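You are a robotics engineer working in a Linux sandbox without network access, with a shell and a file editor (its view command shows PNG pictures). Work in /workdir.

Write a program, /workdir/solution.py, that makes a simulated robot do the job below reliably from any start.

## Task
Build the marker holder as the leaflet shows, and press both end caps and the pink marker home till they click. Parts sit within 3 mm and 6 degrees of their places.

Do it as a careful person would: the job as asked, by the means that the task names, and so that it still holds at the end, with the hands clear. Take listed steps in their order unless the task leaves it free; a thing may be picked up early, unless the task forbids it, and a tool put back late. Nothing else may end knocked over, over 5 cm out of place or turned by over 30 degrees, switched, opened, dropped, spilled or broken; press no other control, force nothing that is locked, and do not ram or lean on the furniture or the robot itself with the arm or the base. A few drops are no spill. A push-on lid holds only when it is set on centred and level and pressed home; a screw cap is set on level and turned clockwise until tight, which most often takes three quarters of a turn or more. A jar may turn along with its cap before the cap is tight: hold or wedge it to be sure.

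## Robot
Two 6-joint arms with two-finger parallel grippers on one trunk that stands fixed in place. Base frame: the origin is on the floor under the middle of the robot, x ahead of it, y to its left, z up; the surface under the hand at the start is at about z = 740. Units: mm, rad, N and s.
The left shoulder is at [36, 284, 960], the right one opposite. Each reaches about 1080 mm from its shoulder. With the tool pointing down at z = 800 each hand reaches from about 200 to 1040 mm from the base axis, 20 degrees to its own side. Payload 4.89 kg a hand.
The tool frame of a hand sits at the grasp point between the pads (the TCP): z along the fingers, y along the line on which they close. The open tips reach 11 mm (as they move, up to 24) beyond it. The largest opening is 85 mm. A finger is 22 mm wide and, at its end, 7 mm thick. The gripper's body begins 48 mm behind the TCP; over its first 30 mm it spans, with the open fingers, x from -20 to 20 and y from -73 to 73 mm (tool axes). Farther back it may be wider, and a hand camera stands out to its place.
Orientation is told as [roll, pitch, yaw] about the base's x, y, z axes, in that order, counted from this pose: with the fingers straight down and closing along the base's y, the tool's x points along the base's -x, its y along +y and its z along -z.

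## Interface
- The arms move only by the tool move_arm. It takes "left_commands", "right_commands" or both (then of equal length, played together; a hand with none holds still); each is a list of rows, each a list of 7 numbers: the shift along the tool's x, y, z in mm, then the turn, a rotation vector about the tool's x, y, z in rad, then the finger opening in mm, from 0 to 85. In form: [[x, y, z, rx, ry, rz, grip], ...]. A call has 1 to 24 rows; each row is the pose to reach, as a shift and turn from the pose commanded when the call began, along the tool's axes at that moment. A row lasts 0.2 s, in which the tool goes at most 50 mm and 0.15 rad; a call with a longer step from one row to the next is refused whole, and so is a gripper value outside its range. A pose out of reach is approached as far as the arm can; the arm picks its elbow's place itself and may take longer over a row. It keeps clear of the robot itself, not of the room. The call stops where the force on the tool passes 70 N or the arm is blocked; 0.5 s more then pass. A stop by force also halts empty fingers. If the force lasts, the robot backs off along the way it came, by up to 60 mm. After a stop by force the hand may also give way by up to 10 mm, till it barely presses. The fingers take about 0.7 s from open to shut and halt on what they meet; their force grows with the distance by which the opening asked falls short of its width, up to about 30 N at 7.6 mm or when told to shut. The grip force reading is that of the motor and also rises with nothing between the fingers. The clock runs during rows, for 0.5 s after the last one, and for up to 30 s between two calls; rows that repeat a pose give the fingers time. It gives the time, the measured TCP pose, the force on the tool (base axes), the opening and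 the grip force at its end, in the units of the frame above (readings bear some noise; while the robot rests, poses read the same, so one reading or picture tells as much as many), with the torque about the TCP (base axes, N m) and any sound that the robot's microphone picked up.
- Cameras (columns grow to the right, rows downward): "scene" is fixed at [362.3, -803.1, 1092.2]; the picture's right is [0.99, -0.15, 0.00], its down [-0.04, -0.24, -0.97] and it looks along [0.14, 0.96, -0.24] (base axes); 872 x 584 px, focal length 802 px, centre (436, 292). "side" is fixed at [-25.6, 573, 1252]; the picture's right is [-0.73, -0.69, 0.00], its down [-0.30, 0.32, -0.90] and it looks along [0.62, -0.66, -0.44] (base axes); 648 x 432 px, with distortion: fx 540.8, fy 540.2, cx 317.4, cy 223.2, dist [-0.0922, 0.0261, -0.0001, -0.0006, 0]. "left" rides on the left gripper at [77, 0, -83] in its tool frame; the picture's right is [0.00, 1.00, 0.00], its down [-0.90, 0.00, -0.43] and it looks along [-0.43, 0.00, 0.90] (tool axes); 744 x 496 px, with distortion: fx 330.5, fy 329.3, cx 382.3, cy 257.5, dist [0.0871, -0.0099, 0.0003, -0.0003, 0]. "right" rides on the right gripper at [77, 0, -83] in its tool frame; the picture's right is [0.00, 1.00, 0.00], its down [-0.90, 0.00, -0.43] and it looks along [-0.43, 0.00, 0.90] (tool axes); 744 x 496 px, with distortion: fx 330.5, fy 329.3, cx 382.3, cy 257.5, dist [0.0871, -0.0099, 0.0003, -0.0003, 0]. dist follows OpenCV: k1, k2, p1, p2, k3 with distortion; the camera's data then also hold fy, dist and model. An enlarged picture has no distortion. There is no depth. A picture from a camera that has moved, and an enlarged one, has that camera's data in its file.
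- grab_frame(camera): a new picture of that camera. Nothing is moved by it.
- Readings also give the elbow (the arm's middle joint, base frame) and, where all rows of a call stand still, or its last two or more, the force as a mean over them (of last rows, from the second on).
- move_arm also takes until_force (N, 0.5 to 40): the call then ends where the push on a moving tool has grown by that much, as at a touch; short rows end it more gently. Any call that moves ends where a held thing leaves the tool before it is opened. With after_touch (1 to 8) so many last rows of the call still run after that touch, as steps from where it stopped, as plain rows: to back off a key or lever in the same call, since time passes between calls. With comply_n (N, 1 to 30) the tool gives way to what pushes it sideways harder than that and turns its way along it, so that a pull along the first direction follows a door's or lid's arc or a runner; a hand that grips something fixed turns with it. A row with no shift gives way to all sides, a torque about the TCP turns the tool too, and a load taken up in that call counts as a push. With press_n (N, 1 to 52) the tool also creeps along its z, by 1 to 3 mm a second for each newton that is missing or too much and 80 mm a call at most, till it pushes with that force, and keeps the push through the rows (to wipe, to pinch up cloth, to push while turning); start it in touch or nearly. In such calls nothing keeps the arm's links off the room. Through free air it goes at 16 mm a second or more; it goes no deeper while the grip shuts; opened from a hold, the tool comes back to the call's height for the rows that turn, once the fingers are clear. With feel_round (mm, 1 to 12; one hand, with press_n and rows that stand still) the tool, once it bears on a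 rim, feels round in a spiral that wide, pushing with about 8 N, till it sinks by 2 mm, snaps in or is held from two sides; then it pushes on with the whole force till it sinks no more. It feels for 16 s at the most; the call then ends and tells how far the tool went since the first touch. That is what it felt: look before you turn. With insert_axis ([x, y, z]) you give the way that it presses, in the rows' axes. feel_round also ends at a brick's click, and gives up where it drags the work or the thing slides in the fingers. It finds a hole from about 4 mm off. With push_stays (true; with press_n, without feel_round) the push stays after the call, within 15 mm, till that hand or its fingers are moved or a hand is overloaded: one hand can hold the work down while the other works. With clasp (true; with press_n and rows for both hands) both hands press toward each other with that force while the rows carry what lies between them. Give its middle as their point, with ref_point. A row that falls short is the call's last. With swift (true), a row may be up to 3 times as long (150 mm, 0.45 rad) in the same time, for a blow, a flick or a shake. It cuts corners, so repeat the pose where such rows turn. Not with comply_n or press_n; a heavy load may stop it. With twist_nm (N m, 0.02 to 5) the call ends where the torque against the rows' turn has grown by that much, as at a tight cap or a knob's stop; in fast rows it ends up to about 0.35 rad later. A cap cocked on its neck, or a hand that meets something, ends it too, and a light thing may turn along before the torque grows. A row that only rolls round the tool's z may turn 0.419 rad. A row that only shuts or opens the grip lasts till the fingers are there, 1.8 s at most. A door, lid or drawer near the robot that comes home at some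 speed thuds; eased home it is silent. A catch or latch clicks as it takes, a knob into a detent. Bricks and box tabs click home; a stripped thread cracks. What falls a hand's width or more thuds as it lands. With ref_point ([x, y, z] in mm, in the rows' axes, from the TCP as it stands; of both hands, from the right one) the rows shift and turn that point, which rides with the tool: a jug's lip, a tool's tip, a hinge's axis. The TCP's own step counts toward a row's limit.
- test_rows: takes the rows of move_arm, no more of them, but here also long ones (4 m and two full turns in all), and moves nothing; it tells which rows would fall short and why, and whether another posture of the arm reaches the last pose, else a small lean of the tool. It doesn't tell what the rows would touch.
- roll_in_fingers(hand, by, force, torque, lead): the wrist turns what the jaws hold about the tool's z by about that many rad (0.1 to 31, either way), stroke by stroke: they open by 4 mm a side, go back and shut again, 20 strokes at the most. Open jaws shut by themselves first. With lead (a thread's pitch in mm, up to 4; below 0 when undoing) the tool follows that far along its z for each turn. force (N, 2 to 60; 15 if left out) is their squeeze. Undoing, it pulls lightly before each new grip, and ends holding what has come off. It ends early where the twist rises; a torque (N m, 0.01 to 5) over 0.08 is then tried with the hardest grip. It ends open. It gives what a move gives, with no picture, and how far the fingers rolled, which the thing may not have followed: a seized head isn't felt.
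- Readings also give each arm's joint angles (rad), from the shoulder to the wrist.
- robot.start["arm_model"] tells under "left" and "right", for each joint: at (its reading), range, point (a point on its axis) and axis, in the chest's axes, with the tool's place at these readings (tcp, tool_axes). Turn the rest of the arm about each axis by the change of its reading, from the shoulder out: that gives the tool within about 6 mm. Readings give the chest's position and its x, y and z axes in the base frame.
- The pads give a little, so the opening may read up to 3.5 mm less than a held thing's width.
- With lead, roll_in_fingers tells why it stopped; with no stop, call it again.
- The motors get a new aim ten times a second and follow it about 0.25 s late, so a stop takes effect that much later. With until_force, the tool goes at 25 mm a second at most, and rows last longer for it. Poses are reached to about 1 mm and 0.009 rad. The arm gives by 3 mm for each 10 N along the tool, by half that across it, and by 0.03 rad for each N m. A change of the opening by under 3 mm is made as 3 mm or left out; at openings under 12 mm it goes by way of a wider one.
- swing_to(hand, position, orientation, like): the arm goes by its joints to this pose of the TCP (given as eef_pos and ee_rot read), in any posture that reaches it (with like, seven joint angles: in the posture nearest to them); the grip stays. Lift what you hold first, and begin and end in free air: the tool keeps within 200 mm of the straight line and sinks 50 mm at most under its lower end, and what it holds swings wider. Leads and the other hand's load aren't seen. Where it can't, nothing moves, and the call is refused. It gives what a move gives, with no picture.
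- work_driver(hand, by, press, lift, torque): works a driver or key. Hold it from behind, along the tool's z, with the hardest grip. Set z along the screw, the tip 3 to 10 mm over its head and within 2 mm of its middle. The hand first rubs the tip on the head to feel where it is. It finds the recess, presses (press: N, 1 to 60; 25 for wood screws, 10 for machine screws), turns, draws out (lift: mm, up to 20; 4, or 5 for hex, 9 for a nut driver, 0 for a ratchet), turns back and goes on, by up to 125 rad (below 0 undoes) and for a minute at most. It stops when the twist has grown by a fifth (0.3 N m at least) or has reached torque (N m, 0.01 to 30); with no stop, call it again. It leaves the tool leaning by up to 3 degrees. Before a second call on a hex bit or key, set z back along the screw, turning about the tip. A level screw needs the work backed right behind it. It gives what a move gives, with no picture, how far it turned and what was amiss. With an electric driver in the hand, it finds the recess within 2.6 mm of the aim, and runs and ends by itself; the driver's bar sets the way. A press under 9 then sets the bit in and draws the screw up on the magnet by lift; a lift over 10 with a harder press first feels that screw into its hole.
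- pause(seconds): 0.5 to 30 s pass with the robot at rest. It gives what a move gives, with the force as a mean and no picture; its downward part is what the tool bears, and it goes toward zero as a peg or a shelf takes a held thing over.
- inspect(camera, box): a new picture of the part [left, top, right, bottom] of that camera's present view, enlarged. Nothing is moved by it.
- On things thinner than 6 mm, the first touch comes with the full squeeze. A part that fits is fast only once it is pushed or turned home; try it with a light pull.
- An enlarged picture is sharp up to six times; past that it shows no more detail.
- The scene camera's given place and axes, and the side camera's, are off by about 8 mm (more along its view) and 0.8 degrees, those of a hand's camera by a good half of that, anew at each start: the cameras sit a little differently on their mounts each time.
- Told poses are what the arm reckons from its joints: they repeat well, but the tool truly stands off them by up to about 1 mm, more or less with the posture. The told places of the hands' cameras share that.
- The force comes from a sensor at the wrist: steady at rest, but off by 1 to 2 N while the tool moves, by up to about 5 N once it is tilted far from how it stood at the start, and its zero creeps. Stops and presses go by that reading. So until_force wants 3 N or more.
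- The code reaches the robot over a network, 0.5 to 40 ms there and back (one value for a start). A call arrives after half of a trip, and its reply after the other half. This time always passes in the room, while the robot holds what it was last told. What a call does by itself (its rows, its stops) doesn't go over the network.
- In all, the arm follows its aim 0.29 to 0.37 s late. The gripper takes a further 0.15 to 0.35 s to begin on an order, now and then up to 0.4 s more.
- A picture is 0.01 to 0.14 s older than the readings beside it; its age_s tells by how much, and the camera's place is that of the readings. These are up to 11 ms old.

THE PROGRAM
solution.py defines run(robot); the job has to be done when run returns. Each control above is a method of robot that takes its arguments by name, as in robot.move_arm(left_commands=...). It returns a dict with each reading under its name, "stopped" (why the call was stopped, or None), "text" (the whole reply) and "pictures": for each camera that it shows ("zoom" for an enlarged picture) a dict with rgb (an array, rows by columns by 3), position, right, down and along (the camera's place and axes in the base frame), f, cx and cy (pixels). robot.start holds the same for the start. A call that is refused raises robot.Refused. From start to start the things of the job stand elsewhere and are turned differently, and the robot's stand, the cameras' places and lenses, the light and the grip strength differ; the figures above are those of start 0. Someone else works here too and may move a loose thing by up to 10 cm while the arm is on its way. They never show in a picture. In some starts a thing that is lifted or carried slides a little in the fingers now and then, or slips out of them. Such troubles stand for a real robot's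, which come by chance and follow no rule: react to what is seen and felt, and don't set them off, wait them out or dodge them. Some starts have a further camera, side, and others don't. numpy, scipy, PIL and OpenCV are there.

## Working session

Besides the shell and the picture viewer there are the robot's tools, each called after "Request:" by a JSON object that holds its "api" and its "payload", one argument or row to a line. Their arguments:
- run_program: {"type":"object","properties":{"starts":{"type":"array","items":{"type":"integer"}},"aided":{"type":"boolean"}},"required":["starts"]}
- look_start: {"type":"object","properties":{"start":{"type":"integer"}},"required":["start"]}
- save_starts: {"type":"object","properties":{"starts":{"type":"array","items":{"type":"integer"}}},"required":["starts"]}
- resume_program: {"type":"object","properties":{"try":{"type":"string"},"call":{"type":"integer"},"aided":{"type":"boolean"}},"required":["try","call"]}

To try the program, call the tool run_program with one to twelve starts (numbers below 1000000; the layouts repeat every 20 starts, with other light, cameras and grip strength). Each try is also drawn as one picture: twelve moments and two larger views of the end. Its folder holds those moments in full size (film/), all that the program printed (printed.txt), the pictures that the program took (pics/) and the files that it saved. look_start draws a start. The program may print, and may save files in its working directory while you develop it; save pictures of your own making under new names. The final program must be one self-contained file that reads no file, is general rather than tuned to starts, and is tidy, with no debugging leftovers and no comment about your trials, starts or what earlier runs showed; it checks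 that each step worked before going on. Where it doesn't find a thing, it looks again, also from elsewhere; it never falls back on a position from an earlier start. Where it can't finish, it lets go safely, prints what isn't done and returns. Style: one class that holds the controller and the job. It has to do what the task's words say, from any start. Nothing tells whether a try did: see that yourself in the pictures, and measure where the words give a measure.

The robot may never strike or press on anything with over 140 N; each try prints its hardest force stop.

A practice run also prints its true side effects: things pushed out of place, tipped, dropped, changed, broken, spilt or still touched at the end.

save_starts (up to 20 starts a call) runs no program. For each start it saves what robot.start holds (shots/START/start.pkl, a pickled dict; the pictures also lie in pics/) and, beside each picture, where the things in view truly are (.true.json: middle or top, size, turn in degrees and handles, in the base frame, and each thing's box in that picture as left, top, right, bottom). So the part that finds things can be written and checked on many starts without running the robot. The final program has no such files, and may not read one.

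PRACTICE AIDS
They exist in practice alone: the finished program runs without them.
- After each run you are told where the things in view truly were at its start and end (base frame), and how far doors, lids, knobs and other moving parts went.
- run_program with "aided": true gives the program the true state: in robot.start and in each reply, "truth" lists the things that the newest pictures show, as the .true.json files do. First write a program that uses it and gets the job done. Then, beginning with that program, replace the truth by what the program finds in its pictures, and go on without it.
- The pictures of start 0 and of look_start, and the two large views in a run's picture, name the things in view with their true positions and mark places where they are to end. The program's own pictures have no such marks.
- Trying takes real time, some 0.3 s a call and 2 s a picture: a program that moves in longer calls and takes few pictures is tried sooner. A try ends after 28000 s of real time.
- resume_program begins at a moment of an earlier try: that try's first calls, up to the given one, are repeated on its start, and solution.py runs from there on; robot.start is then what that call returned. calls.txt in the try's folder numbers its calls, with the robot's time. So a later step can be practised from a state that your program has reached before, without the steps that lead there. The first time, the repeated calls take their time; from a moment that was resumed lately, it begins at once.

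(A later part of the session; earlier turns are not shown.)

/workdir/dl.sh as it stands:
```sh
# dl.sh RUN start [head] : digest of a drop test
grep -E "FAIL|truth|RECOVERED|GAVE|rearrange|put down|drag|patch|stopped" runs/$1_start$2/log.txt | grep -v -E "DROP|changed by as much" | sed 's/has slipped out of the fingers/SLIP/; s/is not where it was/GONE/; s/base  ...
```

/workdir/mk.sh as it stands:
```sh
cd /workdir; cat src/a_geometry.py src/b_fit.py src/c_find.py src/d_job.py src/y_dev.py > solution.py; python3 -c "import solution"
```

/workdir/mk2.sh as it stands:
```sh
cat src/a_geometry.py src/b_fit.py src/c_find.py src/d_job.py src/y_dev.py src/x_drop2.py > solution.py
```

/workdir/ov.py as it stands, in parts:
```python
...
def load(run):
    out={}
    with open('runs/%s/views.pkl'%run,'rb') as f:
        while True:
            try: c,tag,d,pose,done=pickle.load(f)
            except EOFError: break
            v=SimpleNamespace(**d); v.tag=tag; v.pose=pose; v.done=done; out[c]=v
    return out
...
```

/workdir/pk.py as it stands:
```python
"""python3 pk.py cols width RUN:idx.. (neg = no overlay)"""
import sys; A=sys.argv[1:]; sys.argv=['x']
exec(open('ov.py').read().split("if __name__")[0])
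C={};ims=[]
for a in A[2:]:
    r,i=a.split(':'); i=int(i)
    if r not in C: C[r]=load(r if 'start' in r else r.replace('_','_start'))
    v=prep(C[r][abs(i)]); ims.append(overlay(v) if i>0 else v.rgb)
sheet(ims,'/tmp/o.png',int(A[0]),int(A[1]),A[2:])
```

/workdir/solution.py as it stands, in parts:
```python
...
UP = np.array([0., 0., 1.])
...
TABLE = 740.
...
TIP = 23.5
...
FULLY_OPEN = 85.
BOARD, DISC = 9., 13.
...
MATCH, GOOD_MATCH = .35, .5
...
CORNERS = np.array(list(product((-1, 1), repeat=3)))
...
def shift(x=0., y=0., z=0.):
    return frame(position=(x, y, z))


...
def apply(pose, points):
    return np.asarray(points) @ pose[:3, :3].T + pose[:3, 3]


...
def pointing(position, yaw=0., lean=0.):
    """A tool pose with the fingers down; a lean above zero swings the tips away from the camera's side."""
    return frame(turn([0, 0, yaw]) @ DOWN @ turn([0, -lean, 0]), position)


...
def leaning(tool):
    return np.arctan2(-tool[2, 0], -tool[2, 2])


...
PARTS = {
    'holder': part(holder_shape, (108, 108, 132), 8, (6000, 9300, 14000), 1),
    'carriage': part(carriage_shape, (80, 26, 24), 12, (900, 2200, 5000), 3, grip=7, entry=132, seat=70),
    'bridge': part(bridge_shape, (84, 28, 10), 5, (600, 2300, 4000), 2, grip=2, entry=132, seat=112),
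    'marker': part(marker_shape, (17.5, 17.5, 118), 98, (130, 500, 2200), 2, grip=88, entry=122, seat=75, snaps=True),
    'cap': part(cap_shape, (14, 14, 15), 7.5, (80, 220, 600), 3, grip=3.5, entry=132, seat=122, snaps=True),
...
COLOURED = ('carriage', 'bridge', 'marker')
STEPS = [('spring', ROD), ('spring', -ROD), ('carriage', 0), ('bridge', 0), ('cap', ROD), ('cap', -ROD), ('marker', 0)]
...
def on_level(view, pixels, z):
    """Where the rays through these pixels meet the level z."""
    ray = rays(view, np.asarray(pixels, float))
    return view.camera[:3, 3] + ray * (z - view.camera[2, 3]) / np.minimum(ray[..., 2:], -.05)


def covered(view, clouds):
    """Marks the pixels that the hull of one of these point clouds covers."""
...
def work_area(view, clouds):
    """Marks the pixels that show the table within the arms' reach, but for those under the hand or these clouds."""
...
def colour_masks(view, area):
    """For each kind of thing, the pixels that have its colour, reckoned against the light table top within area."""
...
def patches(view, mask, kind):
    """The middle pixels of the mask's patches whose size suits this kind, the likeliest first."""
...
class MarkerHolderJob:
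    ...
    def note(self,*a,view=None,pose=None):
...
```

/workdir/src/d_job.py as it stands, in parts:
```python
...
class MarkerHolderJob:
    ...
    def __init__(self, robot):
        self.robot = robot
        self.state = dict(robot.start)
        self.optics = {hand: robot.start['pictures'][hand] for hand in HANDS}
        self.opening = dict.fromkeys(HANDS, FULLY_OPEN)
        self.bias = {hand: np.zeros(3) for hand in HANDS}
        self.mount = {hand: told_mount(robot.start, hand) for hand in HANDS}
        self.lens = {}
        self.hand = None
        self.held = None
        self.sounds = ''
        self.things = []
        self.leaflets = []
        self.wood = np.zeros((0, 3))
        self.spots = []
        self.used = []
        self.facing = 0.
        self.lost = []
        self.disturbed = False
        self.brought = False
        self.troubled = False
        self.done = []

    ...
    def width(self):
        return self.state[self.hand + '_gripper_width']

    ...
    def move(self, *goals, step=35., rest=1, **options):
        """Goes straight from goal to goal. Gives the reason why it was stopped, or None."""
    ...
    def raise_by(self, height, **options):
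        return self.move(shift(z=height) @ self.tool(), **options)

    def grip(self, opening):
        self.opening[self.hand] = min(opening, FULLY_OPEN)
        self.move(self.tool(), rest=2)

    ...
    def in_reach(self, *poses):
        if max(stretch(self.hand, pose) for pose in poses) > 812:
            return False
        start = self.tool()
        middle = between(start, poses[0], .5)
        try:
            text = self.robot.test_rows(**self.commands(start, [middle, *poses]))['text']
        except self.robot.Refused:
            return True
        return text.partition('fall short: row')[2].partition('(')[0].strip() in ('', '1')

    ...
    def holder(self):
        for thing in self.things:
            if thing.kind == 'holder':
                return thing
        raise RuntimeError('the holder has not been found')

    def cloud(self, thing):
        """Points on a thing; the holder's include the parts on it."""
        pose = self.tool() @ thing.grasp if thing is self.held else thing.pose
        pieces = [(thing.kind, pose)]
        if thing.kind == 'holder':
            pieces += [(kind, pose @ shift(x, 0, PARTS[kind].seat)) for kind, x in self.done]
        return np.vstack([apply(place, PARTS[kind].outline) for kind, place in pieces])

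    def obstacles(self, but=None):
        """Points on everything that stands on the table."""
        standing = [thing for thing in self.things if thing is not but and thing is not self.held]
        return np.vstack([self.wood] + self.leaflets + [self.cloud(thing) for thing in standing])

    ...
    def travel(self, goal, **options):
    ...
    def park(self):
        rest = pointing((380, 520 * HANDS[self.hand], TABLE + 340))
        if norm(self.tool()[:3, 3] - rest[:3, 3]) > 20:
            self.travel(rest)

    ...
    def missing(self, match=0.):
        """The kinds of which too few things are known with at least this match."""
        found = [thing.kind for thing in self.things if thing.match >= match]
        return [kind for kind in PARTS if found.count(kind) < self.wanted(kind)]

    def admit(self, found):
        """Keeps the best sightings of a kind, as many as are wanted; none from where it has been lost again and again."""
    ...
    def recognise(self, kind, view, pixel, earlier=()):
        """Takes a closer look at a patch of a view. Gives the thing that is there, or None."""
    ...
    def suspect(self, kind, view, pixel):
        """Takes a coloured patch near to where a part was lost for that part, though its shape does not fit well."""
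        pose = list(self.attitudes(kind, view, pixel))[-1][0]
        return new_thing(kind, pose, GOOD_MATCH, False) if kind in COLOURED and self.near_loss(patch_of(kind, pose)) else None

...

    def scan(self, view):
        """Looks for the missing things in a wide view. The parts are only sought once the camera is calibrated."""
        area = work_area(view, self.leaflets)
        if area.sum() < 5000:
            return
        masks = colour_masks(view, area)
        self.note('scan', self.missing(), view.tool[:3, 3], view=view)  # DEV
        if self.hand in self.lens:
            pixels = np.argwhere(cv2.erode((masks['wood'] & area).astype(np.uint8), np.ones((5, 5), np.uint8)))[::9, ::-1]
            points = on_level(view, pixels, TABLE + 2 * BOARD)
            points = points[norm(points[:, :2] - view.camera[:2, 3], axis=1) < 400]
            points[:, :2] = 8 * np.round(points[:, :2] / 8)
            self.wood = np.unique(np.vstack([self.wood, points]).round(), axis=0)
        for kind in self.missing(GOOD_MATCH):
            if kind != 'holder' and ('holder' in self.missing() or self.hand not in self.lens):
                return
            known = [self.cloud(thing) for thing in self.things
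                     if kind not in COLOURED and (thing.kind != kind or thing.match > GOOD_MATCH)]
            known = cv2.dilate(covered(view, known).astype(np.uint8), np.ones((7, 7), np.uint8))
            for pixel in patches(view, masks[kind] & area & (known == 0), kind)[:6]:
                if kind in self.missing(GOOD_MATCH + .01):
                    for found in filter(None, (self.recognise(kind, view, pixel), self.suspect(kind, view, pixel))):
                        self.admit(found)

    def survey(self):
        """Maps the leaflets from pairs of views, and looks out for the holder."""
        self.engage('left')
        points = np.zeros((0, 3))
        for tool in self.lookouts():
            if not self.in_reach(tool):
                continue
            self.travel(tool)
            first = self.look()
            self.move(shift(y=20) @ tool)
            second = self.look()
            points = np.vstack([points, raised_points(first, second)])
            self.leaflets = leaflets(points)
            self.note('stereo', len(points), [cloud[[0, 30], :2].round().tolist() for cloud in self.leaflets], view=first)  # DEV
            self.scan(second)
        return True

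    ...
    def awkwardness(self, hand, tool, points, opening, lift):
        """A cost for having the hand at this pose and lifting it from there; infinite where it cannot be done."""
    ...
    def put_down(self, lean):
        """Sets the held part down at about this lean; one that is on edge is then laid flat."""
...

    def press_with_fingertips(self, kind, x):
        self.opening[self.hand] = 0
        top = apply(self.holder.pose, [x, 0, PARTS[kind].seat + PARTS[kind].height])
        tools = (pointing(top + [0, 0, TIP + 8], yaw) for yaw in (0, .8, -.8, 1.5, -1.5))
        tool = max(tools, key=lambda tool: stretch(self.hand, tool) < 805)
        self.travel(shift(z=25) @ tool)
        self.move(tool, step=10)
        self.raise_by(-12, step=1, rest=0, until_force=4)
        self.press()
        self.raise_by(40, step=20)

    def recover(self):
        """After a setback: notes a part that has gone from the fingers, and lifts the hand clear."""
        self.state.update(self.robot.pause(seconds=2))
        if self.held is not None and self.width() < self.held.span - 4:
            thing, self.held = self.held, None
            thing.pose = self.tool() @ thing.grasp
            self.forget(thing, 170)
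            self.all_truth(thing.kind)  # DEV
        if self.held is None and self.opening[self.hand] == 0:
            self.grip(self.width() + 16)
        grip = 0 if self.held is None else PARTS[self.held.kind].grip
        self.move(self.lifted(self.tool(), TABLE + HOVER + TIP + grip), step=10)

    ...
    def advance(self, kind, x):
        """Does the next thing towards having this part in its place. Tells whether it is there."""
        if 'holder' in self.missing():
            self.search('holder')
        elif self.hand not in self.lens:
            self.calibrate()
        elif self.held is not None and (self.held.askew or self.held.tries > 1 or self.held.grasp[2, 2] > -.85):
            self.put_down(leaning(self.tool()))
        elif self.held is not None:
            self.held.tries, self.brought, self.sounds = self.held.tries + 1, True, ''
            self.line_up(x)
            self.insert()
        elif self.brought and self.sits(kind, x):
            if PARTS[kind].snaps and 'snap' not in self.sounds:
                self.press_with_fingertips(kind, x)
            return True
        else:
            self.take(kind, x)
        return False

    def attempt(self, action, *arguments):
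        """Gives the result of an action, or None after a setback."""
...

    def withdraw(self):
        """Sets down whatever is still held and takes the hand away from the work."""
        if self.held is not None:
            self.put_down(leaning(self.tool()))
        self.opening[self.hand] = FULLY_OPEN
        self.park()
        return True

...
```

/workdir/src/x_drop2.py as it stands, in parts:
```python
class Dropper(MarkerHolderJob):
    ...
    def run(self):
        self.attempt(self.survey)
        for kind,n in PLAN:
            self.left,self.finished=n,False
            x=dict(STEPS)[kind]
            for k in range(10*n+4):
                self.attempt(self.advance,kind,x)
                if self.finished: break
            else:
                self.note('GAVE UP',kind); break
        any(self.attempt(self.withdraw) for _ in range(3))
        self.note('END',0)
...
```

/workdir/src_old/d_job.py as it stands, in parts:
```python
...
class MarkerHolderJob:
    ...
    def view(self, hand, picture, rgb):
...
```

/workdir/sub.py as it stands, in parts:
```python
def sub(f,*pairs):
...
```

Request:
{"api": "run_program", "payload": {
  "starts": [125,127,128,129],
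  "aided": true
}}

```text
start 125: the program ran to its end; ended at 623 s after 613 calls; force stops 0; side effects: none; picture: runs/025_start125/film.png
truly, at the start (base frame, mm): holder base middle [368.0, -216.0, 806.0], turned 39.0 degrees; coil spring middle [320.0, 180.0, 758.0], turned 171.0 degrees; coil spring middle [475.0, 38.0, 758.0], turned -68.0 degrees; blue carriage middle [471.0, 110.0, 752.0], turned -13.0 degrees; red bridge middle [342.0, 22.0, 745.0], turned 63.0 degrees; end cap middle [351.0, -67.0, 747.0], turned -156.0 degrees; end cap middle [473.0, -261.0, 747.0], turned -21.0 degrees; pink marker middle [408.0, 188.0, 808.0], turned -95.0 degrees; holder leaflet middle [695.0, 99.0, 873.0], turned -93.0 degrees; mailer leaflet middle [747.0, -530.0, 873.0], turned -90.0 degrees; sensor amplifier middle [498.0, -335.0, 748.0], turned -10.0 degrees; brown mailer left lid wing middle [493.0, -436.0, 741.0], turned to 0.0 degrees (shut 90.0, open 0.0); brown mailer tuck flap middle [564.0, -530.0, 741.0], turned to -0.0 degrees (shut 90.0, open 0.0); brown mailer lid middle [493.0, -530.0, 741.0], turned to -0.0 degrees (shut 90.0, open 0.0); brown mailer left back ear middle [417.0, -432.0, 741.0], turned to 0.0 degrees (shut 90.0, open 0.0); brown mailer back wall middle [419.0, -530.0, 741.0], turned to -0.0 degrees (shut 90.0, open 0.0)
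truly, at the end (base frame, mm): holder base middle [368.0, -216.0, 806.0], turned 39.0 degrees; coil spring middle [320.0, 180.0, 758.0], turned 171.0 degrees; coil spring middle [457.0, 1.0, 758.0], turned 61.0 degrees; blue carriage middle [471.0, 110.0, 752.0], turned -13.0 degrees; red bridge middle [342.0, 22.0, 745.0], turned 63.0 degrees; end cap middle [351.0, -67.0, 747.0], turned -156.0 degrees; end cap middle [473.0, -261.0, 747.0], turned -21.0 degrees; pink marker middle [408.0, 188.0, 808.0], turned -95.0 degrees; pinion middle [348.0, 560.0, 755.0], turned -90.0 degrees; brown mailer middle [344.0, -530.0, 741.0], turned -90.0 degrees; brown mailer back wall middle [419.0, -530.0, 741.0], turned to -0.0 degrees (shut 90.0, open 0.0); scrap tray middle [468.0, 500.0, 754.0], turned -90.0 degrees; brown mailer left back ear middle [417.0, -432.0, 741.0], turned to 0.0 degrees (shut 90.0, open 0.0); brown mailer left outer wall middle [344.0, -420.0, 741.0], turned to -0.0 degrees (shut 90.0, open 0.0); brown mailer front wall middle [269.0, -530.0, 741.0], turned to 0.0 degrees (shut 90.0, open 0.0); brown mailer lid middle [493.0, -530.0, 741.0], turned to -0.0 degrees (shut 90.0, open 0.0)
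truly, parts that move: brown mailer left lid wing turns from 90 (shut) to 0 (open) degrees: 0 at the start, 0 to 0 on the way, 0 at the end; brown mailer tuck flap turns from 90 (shut) to 0 (open) degrees: -0 at the start, -0 to -0 on the way, -0 at the end; brown mailer lid turns from 90 (shut) to 0 (open) degrees: -0 at the start, -0 to -0 on the way, -0 at the end; brown mailer left back ear turns from 90 (shut) to 0 (open) degrees: 0 at the start, 0 to 0 on the way, 0 at the end; brown mailer back wall turns from 90 (shut) to 0 (open) degrees: -0 at the start, -0 to -0 on the way, -0 at the end; brown mailer left outer wall turns from 90 (shut) to 0 (open) degrees: -0 at the start, -0 to -0 on the way, -0 at the end; brown mailer left wall top turns from 90 (shut) to 0 (open) degrees: -0 at the start, -0 to -0 on the way, -0 at the end; brown mailer left front ear turns from 90 (shut) to 0 (open) degrees: -0 at the start, -0 to -0 on the way, -0 at the end

start 127: the program ran to its end; ended at 972 s after 1049 calls; force stops 0; side effects: pn carriage was dropped, not set down; pn bridge was dropped, not set down; picture: runs/025_start127/film.png
truly, at the start (base frame, mm): holder base middle [431.0, -119.0, 806.0], turned -124.0 degrees; coil spring middle [643.0, 3.0, 758.0], turned -147.0 degrees; coil spring middle [394.0, 227.0, 758.0], turned -36.0 degrees; blue carriage middle [480.0, 20.0, 752.0], turned -24.0 degrees; red bridge middle [476.0, -258.0, 745.0], turned -70.0 degrees; end cap middle [534.0, -91.0, 747.0], turned -56.0 degrees; end cap middle [661.0, -146.0, 747.0], turned 71.0 degrees; pink marker middle [583.0, 135.0, 808.0], turned -116.0 degrees; sensor amplifier middle [598.0, -435.0, 748.0], turned -10.0 degrees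; peg board middle [604.0, 179.0, 757.0], turned -116.0 degrees; brown mailer left inner wall middle [444.0, -458.0, 741.0], turned to -0.0 degrees (shut 90.0, open 0.0); brown mailer left lid wing middle [593.0, -536.0, 741.0], turned to 0.0 degrees (shut 90.0, open 0.0); brown mailer left wall top middle [444.0, -489.0, 741.0], turned to -0.0 degrees (shut 90.0, open 0.0); brown mailer left back ear middle [517.0, -532.0, 741.0], turned to 0.0 degrees (shut 90.0, open 0.0); brown mailer left outer wall middle [444.0, -520.0, 741.0], turned to -0.0 degrees (shut 90.0, open 0.0); scrap tray middle [568.0, 400.0, 754.0], turned -90.0 degrees
truly, at the end (base frame, mm): holder base middle [431.0, -119.0, 806.0], turned -124.0 degrees; coil spring middle [600.0, -40.0, 758.0], turned -19.0 degrees; coil spring middle [394.0, 227.0, 758.0], turned -36.0 degrees; blue carriage middle [420.0, 60.0, 752.0], turned -179.0 degrees; red bridge middle [561.0, -200.0, 745.0], turned 0.0 degrees; end cap middle [561.0, 20.0, 747.0], turned 59.0 degrees; end cap middle [661.0, -147.0, 747.0], turned 71.0 degrees; pink marker middle [581.0, -120.0, 799.0], turned -124.0 degrees; brown mailer left front ear middle [371.0, -532.0, 741.0], turned to -0.0 degrees (shut 90.0, open 0.0); pinion middle [448.0, 460.0, 755.0], turned -90.0 degrees; brown mailer left outer wall middle [444.0, -520.0, 741.0], turned to -0.0 degrees (shut 90.0, open 0.0); brown mailer left wall top middle [444.0, -489.0, 741.0], turned to -0.0 degrees (shut 90.0, open 0.0); brown mailer left inner wall middle [444.0, -458.0, 741.0], turned to -0.0 degrees (shut 90.0, open 0.0); brown mailer front wall middle [370.0, -630.0, 741.0], turned to 0.0 degrees (shut 90.0, open 0.0); brown mailer middle [444.0, -630.0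, 741.0], turned -90.0 degrees; brown mailer left back ear middle [517.0, -532.0, 741.0], turned to 0.0 degrees (shut 90.0, open 0.0)
truly, parts that move: brown mailer left inner wall turns from 90 (shut) to 0 (open) degrees: -0 at the start, -0 to -0 on the way, -0 at the end; brown mailer left lid wing turns from 90 (shut) to 0 (open) degrees: 0 at the start, 0 to 0 on the way, 0 at the end; brown mailer left wall top turns from 90 (shut) to 0 (open) degrees: -0 at the start, -0 to -0 on the way, -0 at the end; brown mailer left back ear turns from 90 (shut) to 0 (open) degrees: 0 at the start, 0 to 0 on the way, 0 at the end; brown mailer left outer wall turns from 90 (shut) to 0 (open) degrees: -0 at the start, -0 to -0 on the way, -0 at the end; brown mailer left front ear turns from 90 (shut) to 0 (open) degrees: -0 at the start, -0 to -0 on the way, -0 at the end; brown mailer front wall turns from 90 (shut) to 0 (open) degrees: 0 at the start, 0 to 0 on the way, 0 at the end; brown mailer back wall turns from 90 (shut) to 0 (open) degrees: -0 at the start, -0 to -0 on the way, -0 at the end

start 128: the program ran to its end; ended at 950 s after 1054 calls; force stops 0; side effects: pn carriage was dropped, not set down; pn bridge was dropped, not set down; picture: runs/025_start128/film.png
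truly, at the start (base frame, mm): holder base middle [540.0, -129.0, 806.0], turned -72.0 degrees; coil spring middle [489.0, 4.0, 758.0], turned -119.0 degrees; coil spring middle [392.0, 216.0, 758.0], turned -8.0 degrees; blue carriage middle [291.0, 152.0, 752.0], turned 85.0 degrees; red bridge middle [373.0, -79.0, 745.0], turned 52.0 degrees; end cap middle [458.0, -33.0, 747.0], turned 48.0 degrees; end cap middle [367.0, -311.0, 747.0], turned 154.0 degrees; pink marker middle [573.0, 86.0, 808.0], turned -100.0 degrees; peg board middle [582.0, 134.0, 757.0], turned -100.0 degrees; holder leaflet middle [764.0, 37.0, 873.0], turned -99.0 degrees; mailer leaflet middle [797.0, -630.0, 873.0], turned -90.0 degrees; sensor amplifier middle [548.0, -435.0, 748.0], turned -10.0 degrees; brown mailer left lid wing middle [543.0, -536.0, 741.0], turned to 0.0 degrees (shut 90.0, open 0.0); brown mailer tuck flap middle [614.0, -630.0, 741.0], turned to -0.0 degrees (shut 90.0, open 0.0); brown mailer left back ear middle [467.0, -532.0, 741.0], turned to 0.0 degrees (shut 90.0, open 0.0); brown mailer lid middle [543.0, -630.0, 741.0], turned to -0.0 degrees (shut 90.0, open 0.0)
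truly, at the end (base frame, mm): holder base middle [540.0, -129.0, 806.0], turned -72.0 degrees; coil spring middle [297.0, 9.0, 746.0], turned -146.0 degrees; coil spring middle [392.0, 216.0, 758.0], turned -8.0 degrees; blue carriage middle [341.0, 117.0, 752.0], turned 0.0 degrees; red bridge middle [360.0, -143.0, 745.0], turned 0.0 degrees; end cap middle [481.0, 17.0, 747.0], turned -12.0 degrees; end cap middle [367.0, -311.0, 747.0], turned 154.0 degrees; pink marker middle [481.0, 157.0, 799.0], turned 101.0 degrees; pinion middle [398.0, 460.0, 755.0], turned -90.0 degrees; brown mailer left outer wall middle [394.0, -520.0, 741.0], turned to -0.0 degrees (shut 90.0, open 0.0); brown mailer left wall top middle [394.0, -489.0, 741.0], turned to -0.0 degrees (shut 90.0, open 0.0); brown mailer left front ear middle [321.0, -532.0, 741.0], turned to -0.0 degrees (shut 90.0, open 0.0); brown mailer left inner wall middle [394.0, -458.0, 741.0], turned to -0.0 degrees (shut 90.0, open 0.0); brown mailer left back ear middle [467.0, -532.0, 741.0], turned to 0.0 degrees (shut 90.0, open 0.0); gripper body middle [487.0, 600.0, 770.0], turned -90.0 degrees; brown mailer middle [394.0, -630.0, 741.0], turned -90.0 degrees
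truly, parts that move: brown mailer left lid wing turns from 90 (shut) to 0 (open) degrees: 0 at the start, 0 to 0 on the way, 0 at the end; brown mailer tuck flap turns from 90 (shut) to 0 (open) degrees: -0 at the start, -0 to -0 on the way, -0 at the end; brown mailer left back ear turns from 90 (shut) to 0 (open) degrees: 0 at the start, 0 to 0 on the way, 0 at the end; brown mailer lid turns from 90 (shut) to 0 (open) degrees: -0 at the start, -0 to -0 on the way, -0 at the end; brown mailer left outer wall turns from 90 (shut) to 0 (open) degrees: -0 at the start, -0 to -0 on the way, -0 at the end; brown mailer left wall top turns from 90 (shut) to 0 (open) degrees: -0 at the start, -0 to -0 on the way, -0 at the end; brown mailer left front ear turns from 90 (shut) to 0 (open) degrees: -0 at the start, -0 to -0 on the way, -0 at the end; brown mailer left inner wall turns from 90 (shut) to 0 (open) degrees: -0 at the start, -0 to -0 on the way, -0 at the end

start 129: the program ran to its end; ended at 921 s after 945 calls; force stops 0; side effects: pn carriage was dropped, not set down; pn bridge was dropped, not set down; picture: runs/025_start129/film.png
truly, at the start (base frame, mm): holder base middle [482.0, 90.0, 806.0], turned 95.0 degrees; coil spring middle [365.0, 289.0, 758.0], turned -124.0 degrees; coil spring middle [470.0, 193.0, 758.0], turned -166.0 degrees; blue carriage middle [324.0, 220.0, 752.0], turned 157.0 degrees; red bridge middle [332.0, -168.0, 745.0], turned -119.0 degrees; end cap middle [296.0, 135.0, 747.0], turned -178.0 degrees; end cap middle [258.0, 3.0, 747.0], turned -108.0 degrees; pink marker middle [502.0, 256.0, 808.0], turned -76.0 degrees; peg board middle [490.0, 303.0, 757.0], turned -76.0 degrees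; holder leaflet middle [717.0, 47.0, 873.0], turned -109.0 degrees; sensor amplifier middle [498.0, -285.0, 748.0], turned -10.0 degrees; scrap tray middle [468.0, 550.0, 754.0], turned -90.0 degrees; brown mailer left lid wing middle [493.0, -386.0, 741.0], turned to 0.0 degrees (shut 90.0, open 0.0); mailer leaflet middle [747.0, -480.0, 873.0], turned -90.0 degrees; brown mailer left back ear middle [417.0, -382.0, 741.0], turned to 0.0 degrees (shut 90.0, open 0.0); pinion middle [348.0, 610.0, 755.0], turned -90.0 degrees
truly, at the end (base frame, mm): holder base middle [482.0, 90.0, 806.0], turned 95.0 degrees; coil spring middle [365.0, 289.0, 758.0], turned -124.0 degrees; coil spring middle [401.0, -39.0, 758.0], turned 152.0 degrees; blue carriage middle [381.0, 181.0, 752.0], turned -180.0 degrees; red bridge middle [341.0, -159.0, 745.0], turned -180.0 degrees; end cap middle [321.0, -59.0, 747.0], turned 177.0 degrees; end cap middle [258.0, 3.0, 747.0], turned -108.0 degrees; pink marker middle [401.0, -98.0, 799.0], turned 112.0 degrees; pinion middle [348.0, 610.0, 755.0], turned -90.0 degrees; brown mailer middle [344.0, -480.0, 741.0], turned -90.0 degrees; brown mailer back wall middle [419.0, -480.0, 741.0], turned to -0.0 degrees (shut 90.0, open 0.0); scrap tray middle [468.0, 550.0, 754.0], turned -90.0 degrees; brown mailer right back ear middle [417.0, -578.0, 741.0], turned to 0.0 degrees (shut 90.0, open 0.0); brown mailer right outer wall middle [344.0, -590.0, 741.0], turned to -0.0 degrees (shut 90.0, open 0.0); brown mailer right wall top middle [344.0, -621.0, 741.0], turned to -0.0 degrees (shut 90.0, open 0.0); brown mailer front wall middle [269.0, -480.0, 741.0], turned to 0.0 degrees (shut 90.0, open 0.0)
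truly, parts that move: brown mailer left lid wing turns from 90 (shut) to 0 (open) degrees: 0 at the start, 0 to 0 on the way, 0 at the end; brown mailer left back ear turns from 90 (shut) to 0 (open) degrees: 0 at the start, 0 to 0 on the way, 0 at the end; brown mailer back wall turns from 90 (shut) to 0 (open) degrees: -0 at the start, -0 to -0 on the way, -0 at the end; brown mailer right back ear turns from 90 (shut) to 0 (open) degrees: 0 at the start, 0 to 0 on the way, 0 at the end; brown mailer right outer wall turns from 90 (shut) to 0 (open) degrees: -0 at the start, -0 to -0 on the way, -0 at the end; brown mailer right wall top turns from 90 (shut) to 0 (open) degrees: -0 at the start, -0 to -0 on the way, -0 at the end; brown mailer front wall turns from 90 (shut) to 0 (open) degrees: 0 at the start, 0 to 0 on the way, 0 at the end; brown mailer lid turns from 90 (shut) to 0 (open) degrees: -0 at the start, -0 to -0 on the way, -0 at the end
```

```bash
cd /workdir && sh dl.sh 025 125 50; echo; sh dl.sh 025 128 22
```

```text
112 FAIL the spring SLIP [400.39 -199.75 943.43] 
114 truth spring [320 180 758] yaw 171 tilt 0 | spring [432 -121 746] yaw -36 tilt 90 
124 patch None T-m [-0. -1. -0.] tilt 90 #48
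124 rearrange spring right 0.95 -0.91 0.66 0.29 
150 put down spring [479.13 -79.58 739.94] [0. 0. 1.] [-0.25 0.2 -0.49] 
160 patch None T-m [-0. -0. 0.] tilt 0 #57
179 FAIL the spring SLIP [401.93 -215.08 943.42] 
182 truth spring [320 180 758] yaw 171 tilt 0 | spring [451 -289 746] yaw 11 tilt 90 
193 patch None T-m [1. 2. -0.] tilt 90 #69
193 rearrange spring right -1.38 -0.91 0.66 0.95 
203 FAIL the hand met something on its way to the spring [455.1 -311.4 769.79] 
209 rearrange spring right -1.38 -0.91 0.66 5.96 
218 FAIL the hand met something on its way to the spring [455.39 -309.55 767.63] 
230 drag spring left [450.58 -288.43 775.71] -0.0 -0.0 [9.3 -49.13 -0.] 3.8 
245 dragged [9.41 -48.95 0.84] [-0.3, -0.6, 4.4] 
247 truth spring [320 180 758] yaw 171 tilt 0 | spring [457 -321 746] yaw 11 tilt 90 
265 patch None T-m [-2. -1. -0.] tilt 90 #83
265 rearrange spring right -1.75 0.66 -0.91 0.52 
270 FAIL the spring GONE [346.51 -317.99 917.96] 
284 patch None T-m [1. 1. -0.] tilt 90 #89
284 rearrange spring right -1.38 -0.91 0.66 0.93 
293 FAIL the hand met something on its way to the spring [461.49 -343.39 779.52] 
300 rearrange spring right -1.38 -0.91 0.66 5.95 
308 FAIL the hand met something on its way to the spring [461.57 -342.2 779.53] 
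314 drag spring right [456.81 -319.96 775.8] -0.0 -0.0 [9.01 -49.18 0.] 4.0 
326 dragged [9.66 -49.04 -3.77] [0.2, 0.0, -0.4] 
328 truth spring [320 180 758] yaw 171 tilt 0 | spring [460 -338 746] yaw 11 tilt 90 
336 patch None T-m [0. -2. -0.] tilt 90 #99
336 rearrange spring right 1.75 0.66 -0.91 0.71 
346 FAIL the hand met something on its way to the spring [465.71 -357.69 781.47] 
352 rearrange spring right -1.38 -0.91 0.66 3.33 
364 FAIL the hand met something on its way to the spring [464.02 -357.98 779.61] 
376 drag spring left [460.08 -336.55 775.42] -0.0 -0.0 [-9.22 49.14 0.] 3.74 
391 dragged [-8.76 48.8 -2.22] [0.3, 0.2, 0.3] 
393 truth spring [320 180 758] yaw 171 tilt 0 | spring [457 -319 746] yaw 10 tilt 90 
415 patch None T-m [-1. 0. -0.] tilt 90 #122
415 rearrange spring right -1.4 -0.91 0.66 0.94 
424 FAIL the hand met something on its way to the spring [460.11 -341.29 779.33] 
430 rearrange spring right -1.41 -0.91 0.66 5.95 
439 FAIL the hand met something on its way to the spring [460.76 -341.52 778.88] 
445 drag spring right [457.17 -318.54 775.76] -0.0 -0.0 [8.11 -49.34 -0.] 4.0 
457 dragged [8.28 -49.38 -4.68] [0.2, 0.6, -0.8] 
459 truth spring [320 180 758] yaw 171 tilt 0 | spring [461 -338 746] yaw 10 tilt 90 
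477 patch None T-m [1. -1. -0.] tilt 90 #142
477 rearrange spring right 1.73 0.66 -0.91 0.66 
487 FAIL the hand met something on its way to the spring [464.62 -357.87 781.81] 
493 rearrange spring right -1.4 -0.91 0.66 4.76 
506 FAIL the hand met something on its way to the spring [465.38 -358.2 779.09] 
518 drag spring left [460.75 -336.39 775.39] -0.0 -0.0 [-7.38 49.45 0.] 3.77 
533 dragged [-6.87 49.94 -3.37] [-0.2, -0.2, 0.1] 

84 FAIL the spring SLIP [559.27 -106.12 942.79] 
87 truth spring [552 -4 746] yaw -127 tilt 90 | spring [392 216 758] yaw -8 tilt 0 
105 patch None T-m [0. -3. -0.] tilt 90 #51
105 FAIL the spring GONE [588.81 -50.4 862.24] 
125 patch None T-m [0. -2. -0.] tilt 90 #63
125 rearrange spring left -0.69 0.66 -0.91 3.76 
148 put down spring [420.31 79.85 741.42] [-0. 0. 1.] [0.41 -0.01 1.89] 
159 patch None TRUE none #72
178 FAIL the spring SLIP [512.67 -46.06 943.19] 
181 truth spring [490 -16 758] yaw -156 tilt 180 | spring [392 216 758] yaw -8 tilt 0 
203 patch None T-m [-0. -3. 0.] tilt 180 #92
217 RECOVERED spring 
227 put down spring [340.73 39.87 738.6] [0. -0.01 1.] [0.74 -0.33 -0.63] 
246 stopped stopped in row 5 (left hand): the held thing left the tool; the commanded pose is now the [290.52 154.31 809.63] 
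246 FAIL the carriage SLIP [290.52 154.31 809.63] 
248 truth carriage [292 153 752] yaw 88 tilt 0 
265 patch [288.36 154.57 759.86] T-m [1. -2. -0.] tilt 0 #109
285 FAIL the carriage SLIP [389.84 33.28 927.17] 
287 truth carriage [335 11 752] yaw 89 tilt 0 
326 patch [331.86 12.9 759.85] T-m [-0. -3. -0.] tilt 0 #146
346 FAIL the carriage SLIP [435.65 -69.15 960.17] 
349 truth carriage [432 -79 752] yaw 44 tilt 0 
```

```bash
cd /workdir && python3 pk.py 2 600 025_125:-69 025_125:-122 && sh dl.sh 025 125 80 | tail -12; sh dl.sh 025 127 60 | grep -v -E "patch|truth"; echo; sh dl.sh 025 129 60 | grep -v -E "patch|truth"
```

```text
487 FAIL the hand met something on its way to the spring [464.62 -357.87 781.81] 
493 rearrange spring right -1.4 -0.91 0.66 4.76 
506 FAIL the hand met something on its way to the spring [465.38 -358.2 779.09] 
518 drag spring left [460.75 -336.39 775.39] -0.0 -0.0 [-7.38 49.45 0.] 3.77 
533 dragged [-6.87 49.94 -3.37] [-0.2, -0.2, 0.1] 
534 truth spring [320 180 758] yaw 171 tilt 0 | spring [458 -321 746] yaw 7 tilt 90 
557 patch None T-m [-1. 0. -0.] tilt 90 #164
557 rearrange spring right -1.45 -0.91 0.66 0.96 
567 FAIL the hand met something on its way to the spring [461.05 -343.69 778.96] 
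579 rearrange spring left -1.44 0.66 -0.91 5.14 
611 put down spring [460.27 -0.5 740.45] [-0.03 0.03 1.] [0. -0.07 0.83] 
617 GAVE UP spring 
87 FAIL the spring SLIP [458.04 -130.75 943.58] 
104 rearrange spring left -0.19 0.66 -0.91 2.18 
130 put down spring [639.81 -0.41 739.3] [0. 0. 1.] [-0.15 -0.29 -0.46] 
158 FAIL the spring SLIP [571.64 -49.98 942.06] 
198 rearrange spring left 0.88 0.66 -0.91 0.26 
221 put down spring [639.82 -0.3 740.15] [0. -0. 1.] [-0.21 -0.19 0.51] 
248 RECOVERED spring 
257 put down spring [599.76 -39.89 739.06] [-0. -0. 1.] [-0.25 0.09 -0.64] 
285 FAIL the carriage SLIP [469.83 -22.7 927.35] 
321 FAIL the carriage SLIP [461.9 -63.26 928.56] 
338 rearrange carriage left 1.45 -0.91 0.66 0.44 
369 FAIL the carriage does not come to rest on the table there [419.95 66.5 756.89] 
386 put down carriage [440.92 132.33 752.6] [-0.03 -1. 0.] [0.57 0.36 -1.08] 
397 rearrange carriage left 1.54 0.66 -0.91 0.46 
425 put down carriage [480.29 19.8 738.86] [-0. 0. 1.] [0.34 -0.06 -1.54] 
450 RECOVERED carriage 
462 put down carriage [420.22 59.67 739.03] [-0. 0. 1.] [0.1 -0.31 -1.2] 
494 FAIL the bridge SLIP [464.63 -161.84 922.23] 
508 drag bridge left [458.12 -201.83 773.02] -0.0 -0.0 [35.36 -35.36 0.] 0.67 
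520 dragged [35.65 -34.42 -7.12] [0.7, -0.2, 0.3] 
531 drag bridge left [482.13 -192.41 773.04] -0.0 -0.0 [35.36 -35.36 0.] 0.02 
542 dragged [35.42 -35.26 -4.61] [0.1, 0.3, 0.0] 
565 RECOVERED bridge 
575 put down bridge [560.46 -200.05 738.97] [-0. 0. 1.] [0.42 0.1 -1.15] 
602 FAIL the cap SLIP [477.55 -130.6 924.41] 
634 FAIL the cap SLIP [463.82 -143.87 926.78] 
649 rearrange cap left -0.46 0.66 -0.91 4.69 
675 put down cap [520.29 -19.94 742.44] [-0. -0.01 1.] [0.25 -0.05 2.35] 
698 RECOVERED cap 
707 put down cap [560.54 20.44 739.21] [0. -0. 1.] [0.55 0.48 -0.98] 
739 FAIL the marker SLIP [502.87 -55.73 1009.12] 

81 FAIL the spring SLIP [493.21 126.25 942.91] 
106 rearrange spring left 0.1 0.66 -0.91 2.0 
132 put down spring [359.71 -20.12 739.97] [0. 0. 1.] [-0.39 0.05 0.18] 
161 FAIL the spring SLIP [473.81 59.2 943.7] 
182 rearrange spring left -0.12 0.66 -0.91 0.04 
205 put down spring [360. 39.77 739.59] [0. 0. 1.] [-0.18 -0.19 -0.34] 
233 RECOVERED spring 
242 put down spring [399.96 -40.13 739.82] [-0. 0. 1.] [-0.04 -0.22 0.21] 
264 FAIL the carriage SLIP [472.68 59.32 928.02] 
282 drag carriage left [413.52 78.27 787.62] -0.0 -0.0 [-50. -0. 0.] 1.04 
293 dragged [-49.22 -0.58 0.18] [2.0, 0.1, 4.2] 
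322 FAIL the carriage SLIP [455.13 52.42 928.86] 
340 drag carriage left [399.56 68.7 787.53] -0.0 -0.0 [-50. -0. 0.] 0.0 
351 dragged [-49.7 0.05 0.42] [1.9, -0.2, 4.3] 
377 RECOVERED carriage 
388 put down carriage [380.48 180.48 740.09] [-0. 0. 1.] [0.43 0.62 -0.24] 
416 FAIL the bridge SLIP [388.93 -88.56 923.49] 
443 RECOVERED bridge 
452 put down bridge [340.19 -160.28 739.89] [-0. -0. 1.] [0.11 -0.29 -0.18] 
480 FAIL the cap SLIP [438.24 124.33 924.45] 
500 drag cap left [416.03 140.45 777.5] 0.4 -0.0 [-43.26 -25.07 0.] 1.45 
510 dragged [-42.57 -24.64 -0.06] [2.2, 0.9, 4.3] 
522 rearrange cap left 0.52 0.66 -0.91 0.15 
548 put down cap [320.54 79.66 743.48] [-0. 0. 1.] [0.47 -0.27 3.27] 
576 FAIL the cap SLIP [422.89 99.83 924.49] 
602 RECOVERED cap 
612 put down cap [320.4 -59.8 739.69] [0. -0. 1.] [0.43 0.19 -0.48] 
644 FAIL the marker SLIP [525.41 89.44 1010.6] 
664 drag marker left [552.63 98.52 784.42] -0.0 -0.25 [13.89 -48.01 0.] 2.06 
681 dragged [13.74 -46.97 -5.43] [-1.2, 3.7, 6.4] 
697 rearrange marker left -1.28 -0.25 None 9.38 
```

View /tmp/o.png

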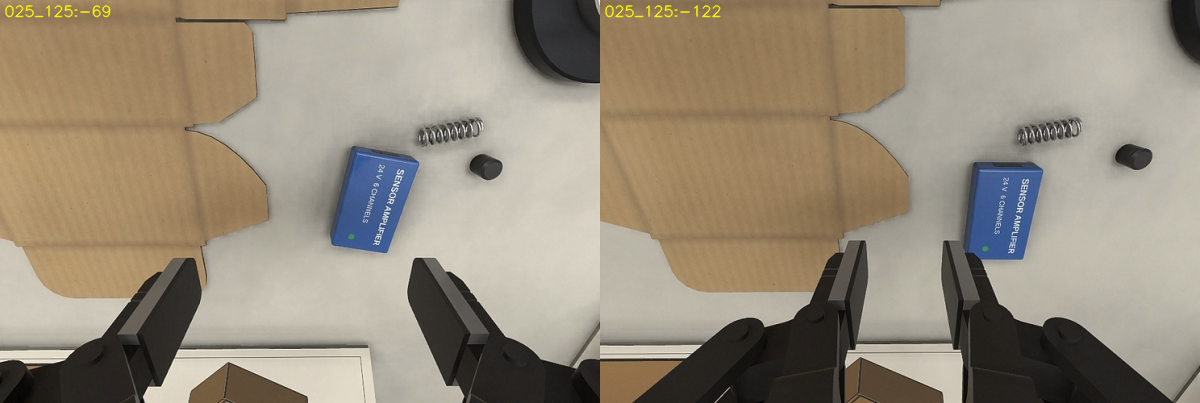

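```bash
cd /workdir && for d in 013_start3 016_start110 024_start203; do n=$(grep -n "left the tool" runs/$d/log.txt | head -1 | cut -d: -f1); sed -n "$((n-2))p;${n}p" runs/$d/log.txt | sed 's/; the comm.*now the//' | cut -c1-150; grep "calibrate" runs/$d/log.txt | head -1 | cut -c1-70; done; python3 - <<'E'
import json,glob,numpy as np
for s in range(20):
    T={}
    for f in glob.glob(f'/workdir/shots/{s}/**/*.true.json',recursive=True)+glob.glob(f'/workdir/shots/{s+20}/**/*.true.json',recursive=True):
        d=json.load(open(f)); d=d if isinstance(d,list) else d.get('things',d)
        for t in d: T[t['name'],tuple(np.round(np.array(t['centre'])/15))]=t
    parts=[t for (n,_),t in T.items() if n in('holder base','coil spring','blue carriage','red bridge','end cap','pink marker')]
    others=[t for (n,_),t in T.items() if t not in parts and 'leaflet' not in n and 'peg' not in n and 'mailer' not in n]
    b=sorted((round(float(np.linalg.norm(np.subtract(p['centre'],o['centre'])[:2]))),p['name'],o['name'],o.get('size')) for p in parts for o in others)[:1]
    print(s,b)
E
```

```text
274 measure bridge [646.58 -42.85 740.09] [-0.1 -0.05 0.09] 0.9 #144
280  stopped stopped in row 8 (left hand): the held thing left the tool [637.2 -106.5 923.7] 
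51 calibrate left [591.98 -212.85 739.79 0.68] [3.47 2. -1.15] [4.01 -
75 measure spring [480.62 71.29 739.79] [0.03 -0.68 -0.13] 0.5 #35
84  stopped stopped in row 10 (left hand): the held thing left the tool [469.6 -11.08 942.93] 
55 calibrate left [394.14 -7.53 739.33 -0.09] [5.14 -0.6 -6.23] [-9.99
134 measure spring [760.29 169. 740.18] [-0.1 2.26 0.17] 0.63 #68
140  stopped stopped in row 8 (left hand): the held thing left the tool [709.13 56.9 944.72] 
54 calibrate left [591.3 -213.37 739.34 0.68] [-3.23 -0.97 6.59] [-5.6
0 [(154, 'red bridge', 'sensor amplifier', [70.0, 42.0, 17.0])]
1 [(184, 'end cap', 'sensor amplifier', [70.0, 42.0, 17.0])]
2 [(167, 'end cap', 'sensor amplifier', [70.0, 42.0, 17.0])]
3 [(203, 'holder base', 'sensor amplifier', [70.0, 42.0, 17.0])]
4 [(160, 'end cap', 'sensor amplifier', [70.0, 42.0, 17.0])]
5 [(78, 'end cap', 'sensor amplifier', [70.0, 42.0, 17.0])]
6 [(212, 'end cap', 'sensor amplifier', [70.0, 42.0, 17.0])]
7 [(215, 'red bridge', 'sensor amplifier', [70.0, 42.0, 17.0])]
8 [(219, 'end cap', 'sensor amplifier', [70.0, 42.0, 17.0])]
9 [(203, 'red bridge', 'sensor amplifier', [70.0, 42.0, 17.0])]
10 [(174, 'end cap', 'sensor amplifier', [70.0, 42.0, 17.0])]
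11 [(227, 'red bridge', 'sensor amplifier', [70.0, 42.0, 17.0])]
12 [(144, 'red bridge', 'sensor amplifier', [70.0, 42.0, 17.0])]
13 [(193, 'end cap', 'sensor amplifier', [70.0, 42.0, 17.0])]
14 [(194, 'coil spring', 'scrap tray', [120.0, 100.0, 28.0])]
15 [(185, 'end cap', 'sensor amplifier', [70.0, 42.0, 17.0])]
16 [(263, 'blue carriage', 'sensor amplifier', [70.0, 42.0, 17.0])]
17 [(193, 'red bridge', 'sensor amplifier', [70.0, 42.0, 17.0])]
18 [(212, 'end cap', 'sensor amplifier', [70.0, 42.0, 17.0])]
19 [(163, 'coil spring', 'scrap tray', [120.0, 100.0, 28.0])]
```

```bash
cd /workdir && grep -h " press " runs/0*/log.txt | awk '{print ($3=="heard:")?$3" "$4:"none"}' | sort | uniq -c; grep -h " press " runs/02[34]*/log.txt | head -8; cat sub.py; cp -r src src_bak5
```

```text
     72 heard: snap
263 press heard: snap 10.3 
298 press heard: snap 11.1 
347 press heard: snap 17.4 
321 press heard: snap 7.6 
361 press heard: snap 7.3 
413 press heard: snap 14.0 
246 press heard: snap 10.6 
275 press heard: snap 0.0 
def sub(f,*pairs):
    s=open(f).read()
    for a,b in zip(pairs[::2],pairs[1::2]):
        if isinstance(a,tuple):
            i=s.index(a[0]); j=s.index(a[1],i) if a[1] else len(s); s=s[:i]+b+s[j:]
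        else:
            assert s.count(a)==1,(s.count(a),a); s=s.replace(a,b)
    open(f,'w').write(s)
```

```bash
cd /workdir && python3 - <<'E'
from sub import sub
f='src/d_job.py'
s=open(f).read().replace('self.wood','self.clutter'); open(f,'w').write(s)
sub(f,
("    def scan(self, view):","    def survey(self):"),
'''    def map_clutter(self, view, mask):
        """Notes the low things that this mask marks near the camera as obstacles."""
        pixels = np.argwhere(cv2.erode(mask.astype(np.uint8), np.ones((5, 5), np.uint8)))[::9, ::-1]
        points = on_level(view, pixels, TABLE + 2 * BOARD)
        points = points[norm(points[:, :2] - view.camera[:2, 3], axis=1) < 400]
        points[:, :2] = 8 * np.round(points[:, :2] / 8)
        self.clutter = np.unique(np.vstack([self.clutter, points]).round(), axis=0)

    def scan(self, view):
        """Looks for the missing things in a wide view. The parts are only sought once the camera is calibrated."""
        area = work_area(view, self.leaflets)
        if area.sum() < 5000:
            return
        masks = colour_masks(view, area)
        self.note('scan', self.missing(), view.tool[:3, 3], view=view)  # DEV
        if self.hand in self.lens:
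            self.map_clutter(view, masks['wood'] & area)
        for kind in self.missing(GOOD_MATCH):
            if kind != 'holder' and ('holder' in self.missing() or self.hand not in self.lens):
                return
            known = [self.cloud(thing) for thing in self.things
                     if kind not in COLOURED and (thing.kind != kind or thing.match > GOOD_MATCH)]
            known = cv2.dilate(covered(view, known).astype(np.uint8), np.ones((7, 7), np.uint8))
            for pixel in patches(view, masks[kind] & area & (known == 0), kind)[:6]:
                if kind in self.missing(GOOD_MATCH + .01):
                    for found in filter(None, (self.recognise(kind, view, pixel), self.suspect(kind, view, pixel))):
                        self.admit(found)
        blue = {'holder', 'carriage'}
        if self.disturbed and blue.isdisjoint(self.missing(GOOD_MATCH + .01)):
            own = [np.vstack(self.cloud(thing)[::20, None] + 30 * CORNERS) for thing in self.things if thing.kind in blue]
            self.map_clutter(view, masks['carriage'] & area & ~covered(view, own))

''',
("    def press_with_fingertips(self","    def recover(self):"),
'''    def clicked(self, kind, x):
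        """Tells whether a fitted part has clicked home; where it has not yet, presses it with the closed fingertips."""
        if PARTS[kind].snaps and 'snap' not in self.sounds:
            self.opening[self.hand] = 0
            top, points = apply(self.holder.pose, [x, 0, PARTS[kind].seat + PARTS[kind].height]), self.obstacles()
            tools = (pointing(top + 8 * UP, yaw, lean) @ shift(z=-TIP)
                     for lean, yaw in product((0, .15), np.arange(-1.6, 1.7, .4)))
            tool = min(tools, key=lambda tool: self.awkwardness(self.hand, tool, points, 0, 40) + 8 * leaning(tool))
            self.travel(shift(z=25) @ tool)
            self.move(tool, step=10)
            if self.raise_by(-14, step=1, rest=0, until_force=4):
                self.press()
            self.raise_by(40, step=20)
        return not PARTS[kind].snaps or 'snap' in self.sounds

''',
'''            if PARTS[kind].snaps and 'snap' not in self.sounds:
                self.press_with_fingertips(kind, x)
            return True
''','''            return True
''',
("    def withdraw(self):",None),
'''    def withdraw(self, anywhere):
        """Sets down what is still held, on a free spot or else right below, and takes the hand away from the work."""
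        if self.held is not None and anywhere:
            self.raise_by(TABLE + TIP - self.tool()[2, 3], step=3, rest=0, until_force=5)
            self.held = None
            self.grip(self.width() + 12)
            self.raise_by(120, step=15)
        elif self.held is not None:
            self.put_down(leaning(self.tool()))
        self.opening[self.hand] = FULLY_OPEN
        self.park()
        return True

    def run(self):
        faults = []
        if any(self.attempt(self.survey) for _ in range(3)):
            for kind, x in STEPS:
                self.brought = False
                if not any(self.attempt(self.advance, kind, x) for _ in range(36)):
                    break
                self.done.append((kind, x))
                if not any(self.attempt(self.clicked, kind, x) for _ in range(3)):
                    faults.append('%s not heard to click' % kind)
        faults += ['%s not fitted' % kind for kind, _ in STEPS[len(self.done):]]
        if not any(self.attempt(self.withdraw, anywhere) for anywhere in (False, False, True, True)):
            faults.append('hand not taken away')
        print('Not done: ' + ', '.join(faults) if faults else 'The marker holder is built.')
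        self.note('END', len(self.done), faults)  # DEV
''')
sub('src/x_drop2.py',"any(self.attempt(self.withdraw) for _ in range(3))","any(self.attempt(self.withdraw,False) for _ in range(3))")
open('src/x_nopress.py','w').write('''

class NoPress(MarkerHolderJob):
    """practice only: lets go of the snapping parts before they click"""
    def insert(self):
        self.skip=True
        super().insert()
    def press(self):
        if self.skip:
            self.skip=False; self.note('skipped press',self.sounds); return
        super().press()
def run(robot):
    NoPress(robot).run()
''')
E
sh mk.sh; cat src/x_nopress.py >> solution.py; python3 -c "import solution"; grep -n "" runs/024_start124/calls.txt | sed -n '1,3p'; grep -n -E "plan|sits" runs/024_start124/log.txt | cut -c1-100
```

```text
1:1 0.1 s test_rows
2:2 3.8 s move_arm
3:3 3.8 s test_rows
65:84 plan spring left 0.12 0.0 0.79 3.48 
76:126 sits spring [-0.12 -0.09 0.2] [0.86] #72
77:132 plan spring right 0.48 0.0 -0.26 5.19 
94:199 sits spring [0.21 -0.07 0.2] [0.88] #86
95:206 plan carriage left 0 0.37 -1.47 1.16 
107:246 sits carriage [0.02 0.17 0.12] [0.92] #95
108:251 plan bridge right 0.12 -0.58 1.67 3.61 
120:287 sits bridge [-0. -0.18 -0.12] [1.] #104
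121:293 plan cap left 0 0.0 0.0 2.43 
134:328 sits cap [0.03 0.03 0.34] [0.86] #113
135:333 plan cap right 0.24 0.0 0.52 2.8 
148:368 sits cap [-0.05 0.02 0.51] [0.9] #122
152:382 plan marker left 0.12 0.0 0.0 1.37 
165:420 sits marker [0.13 0. 0.46] [0.79] #134
```

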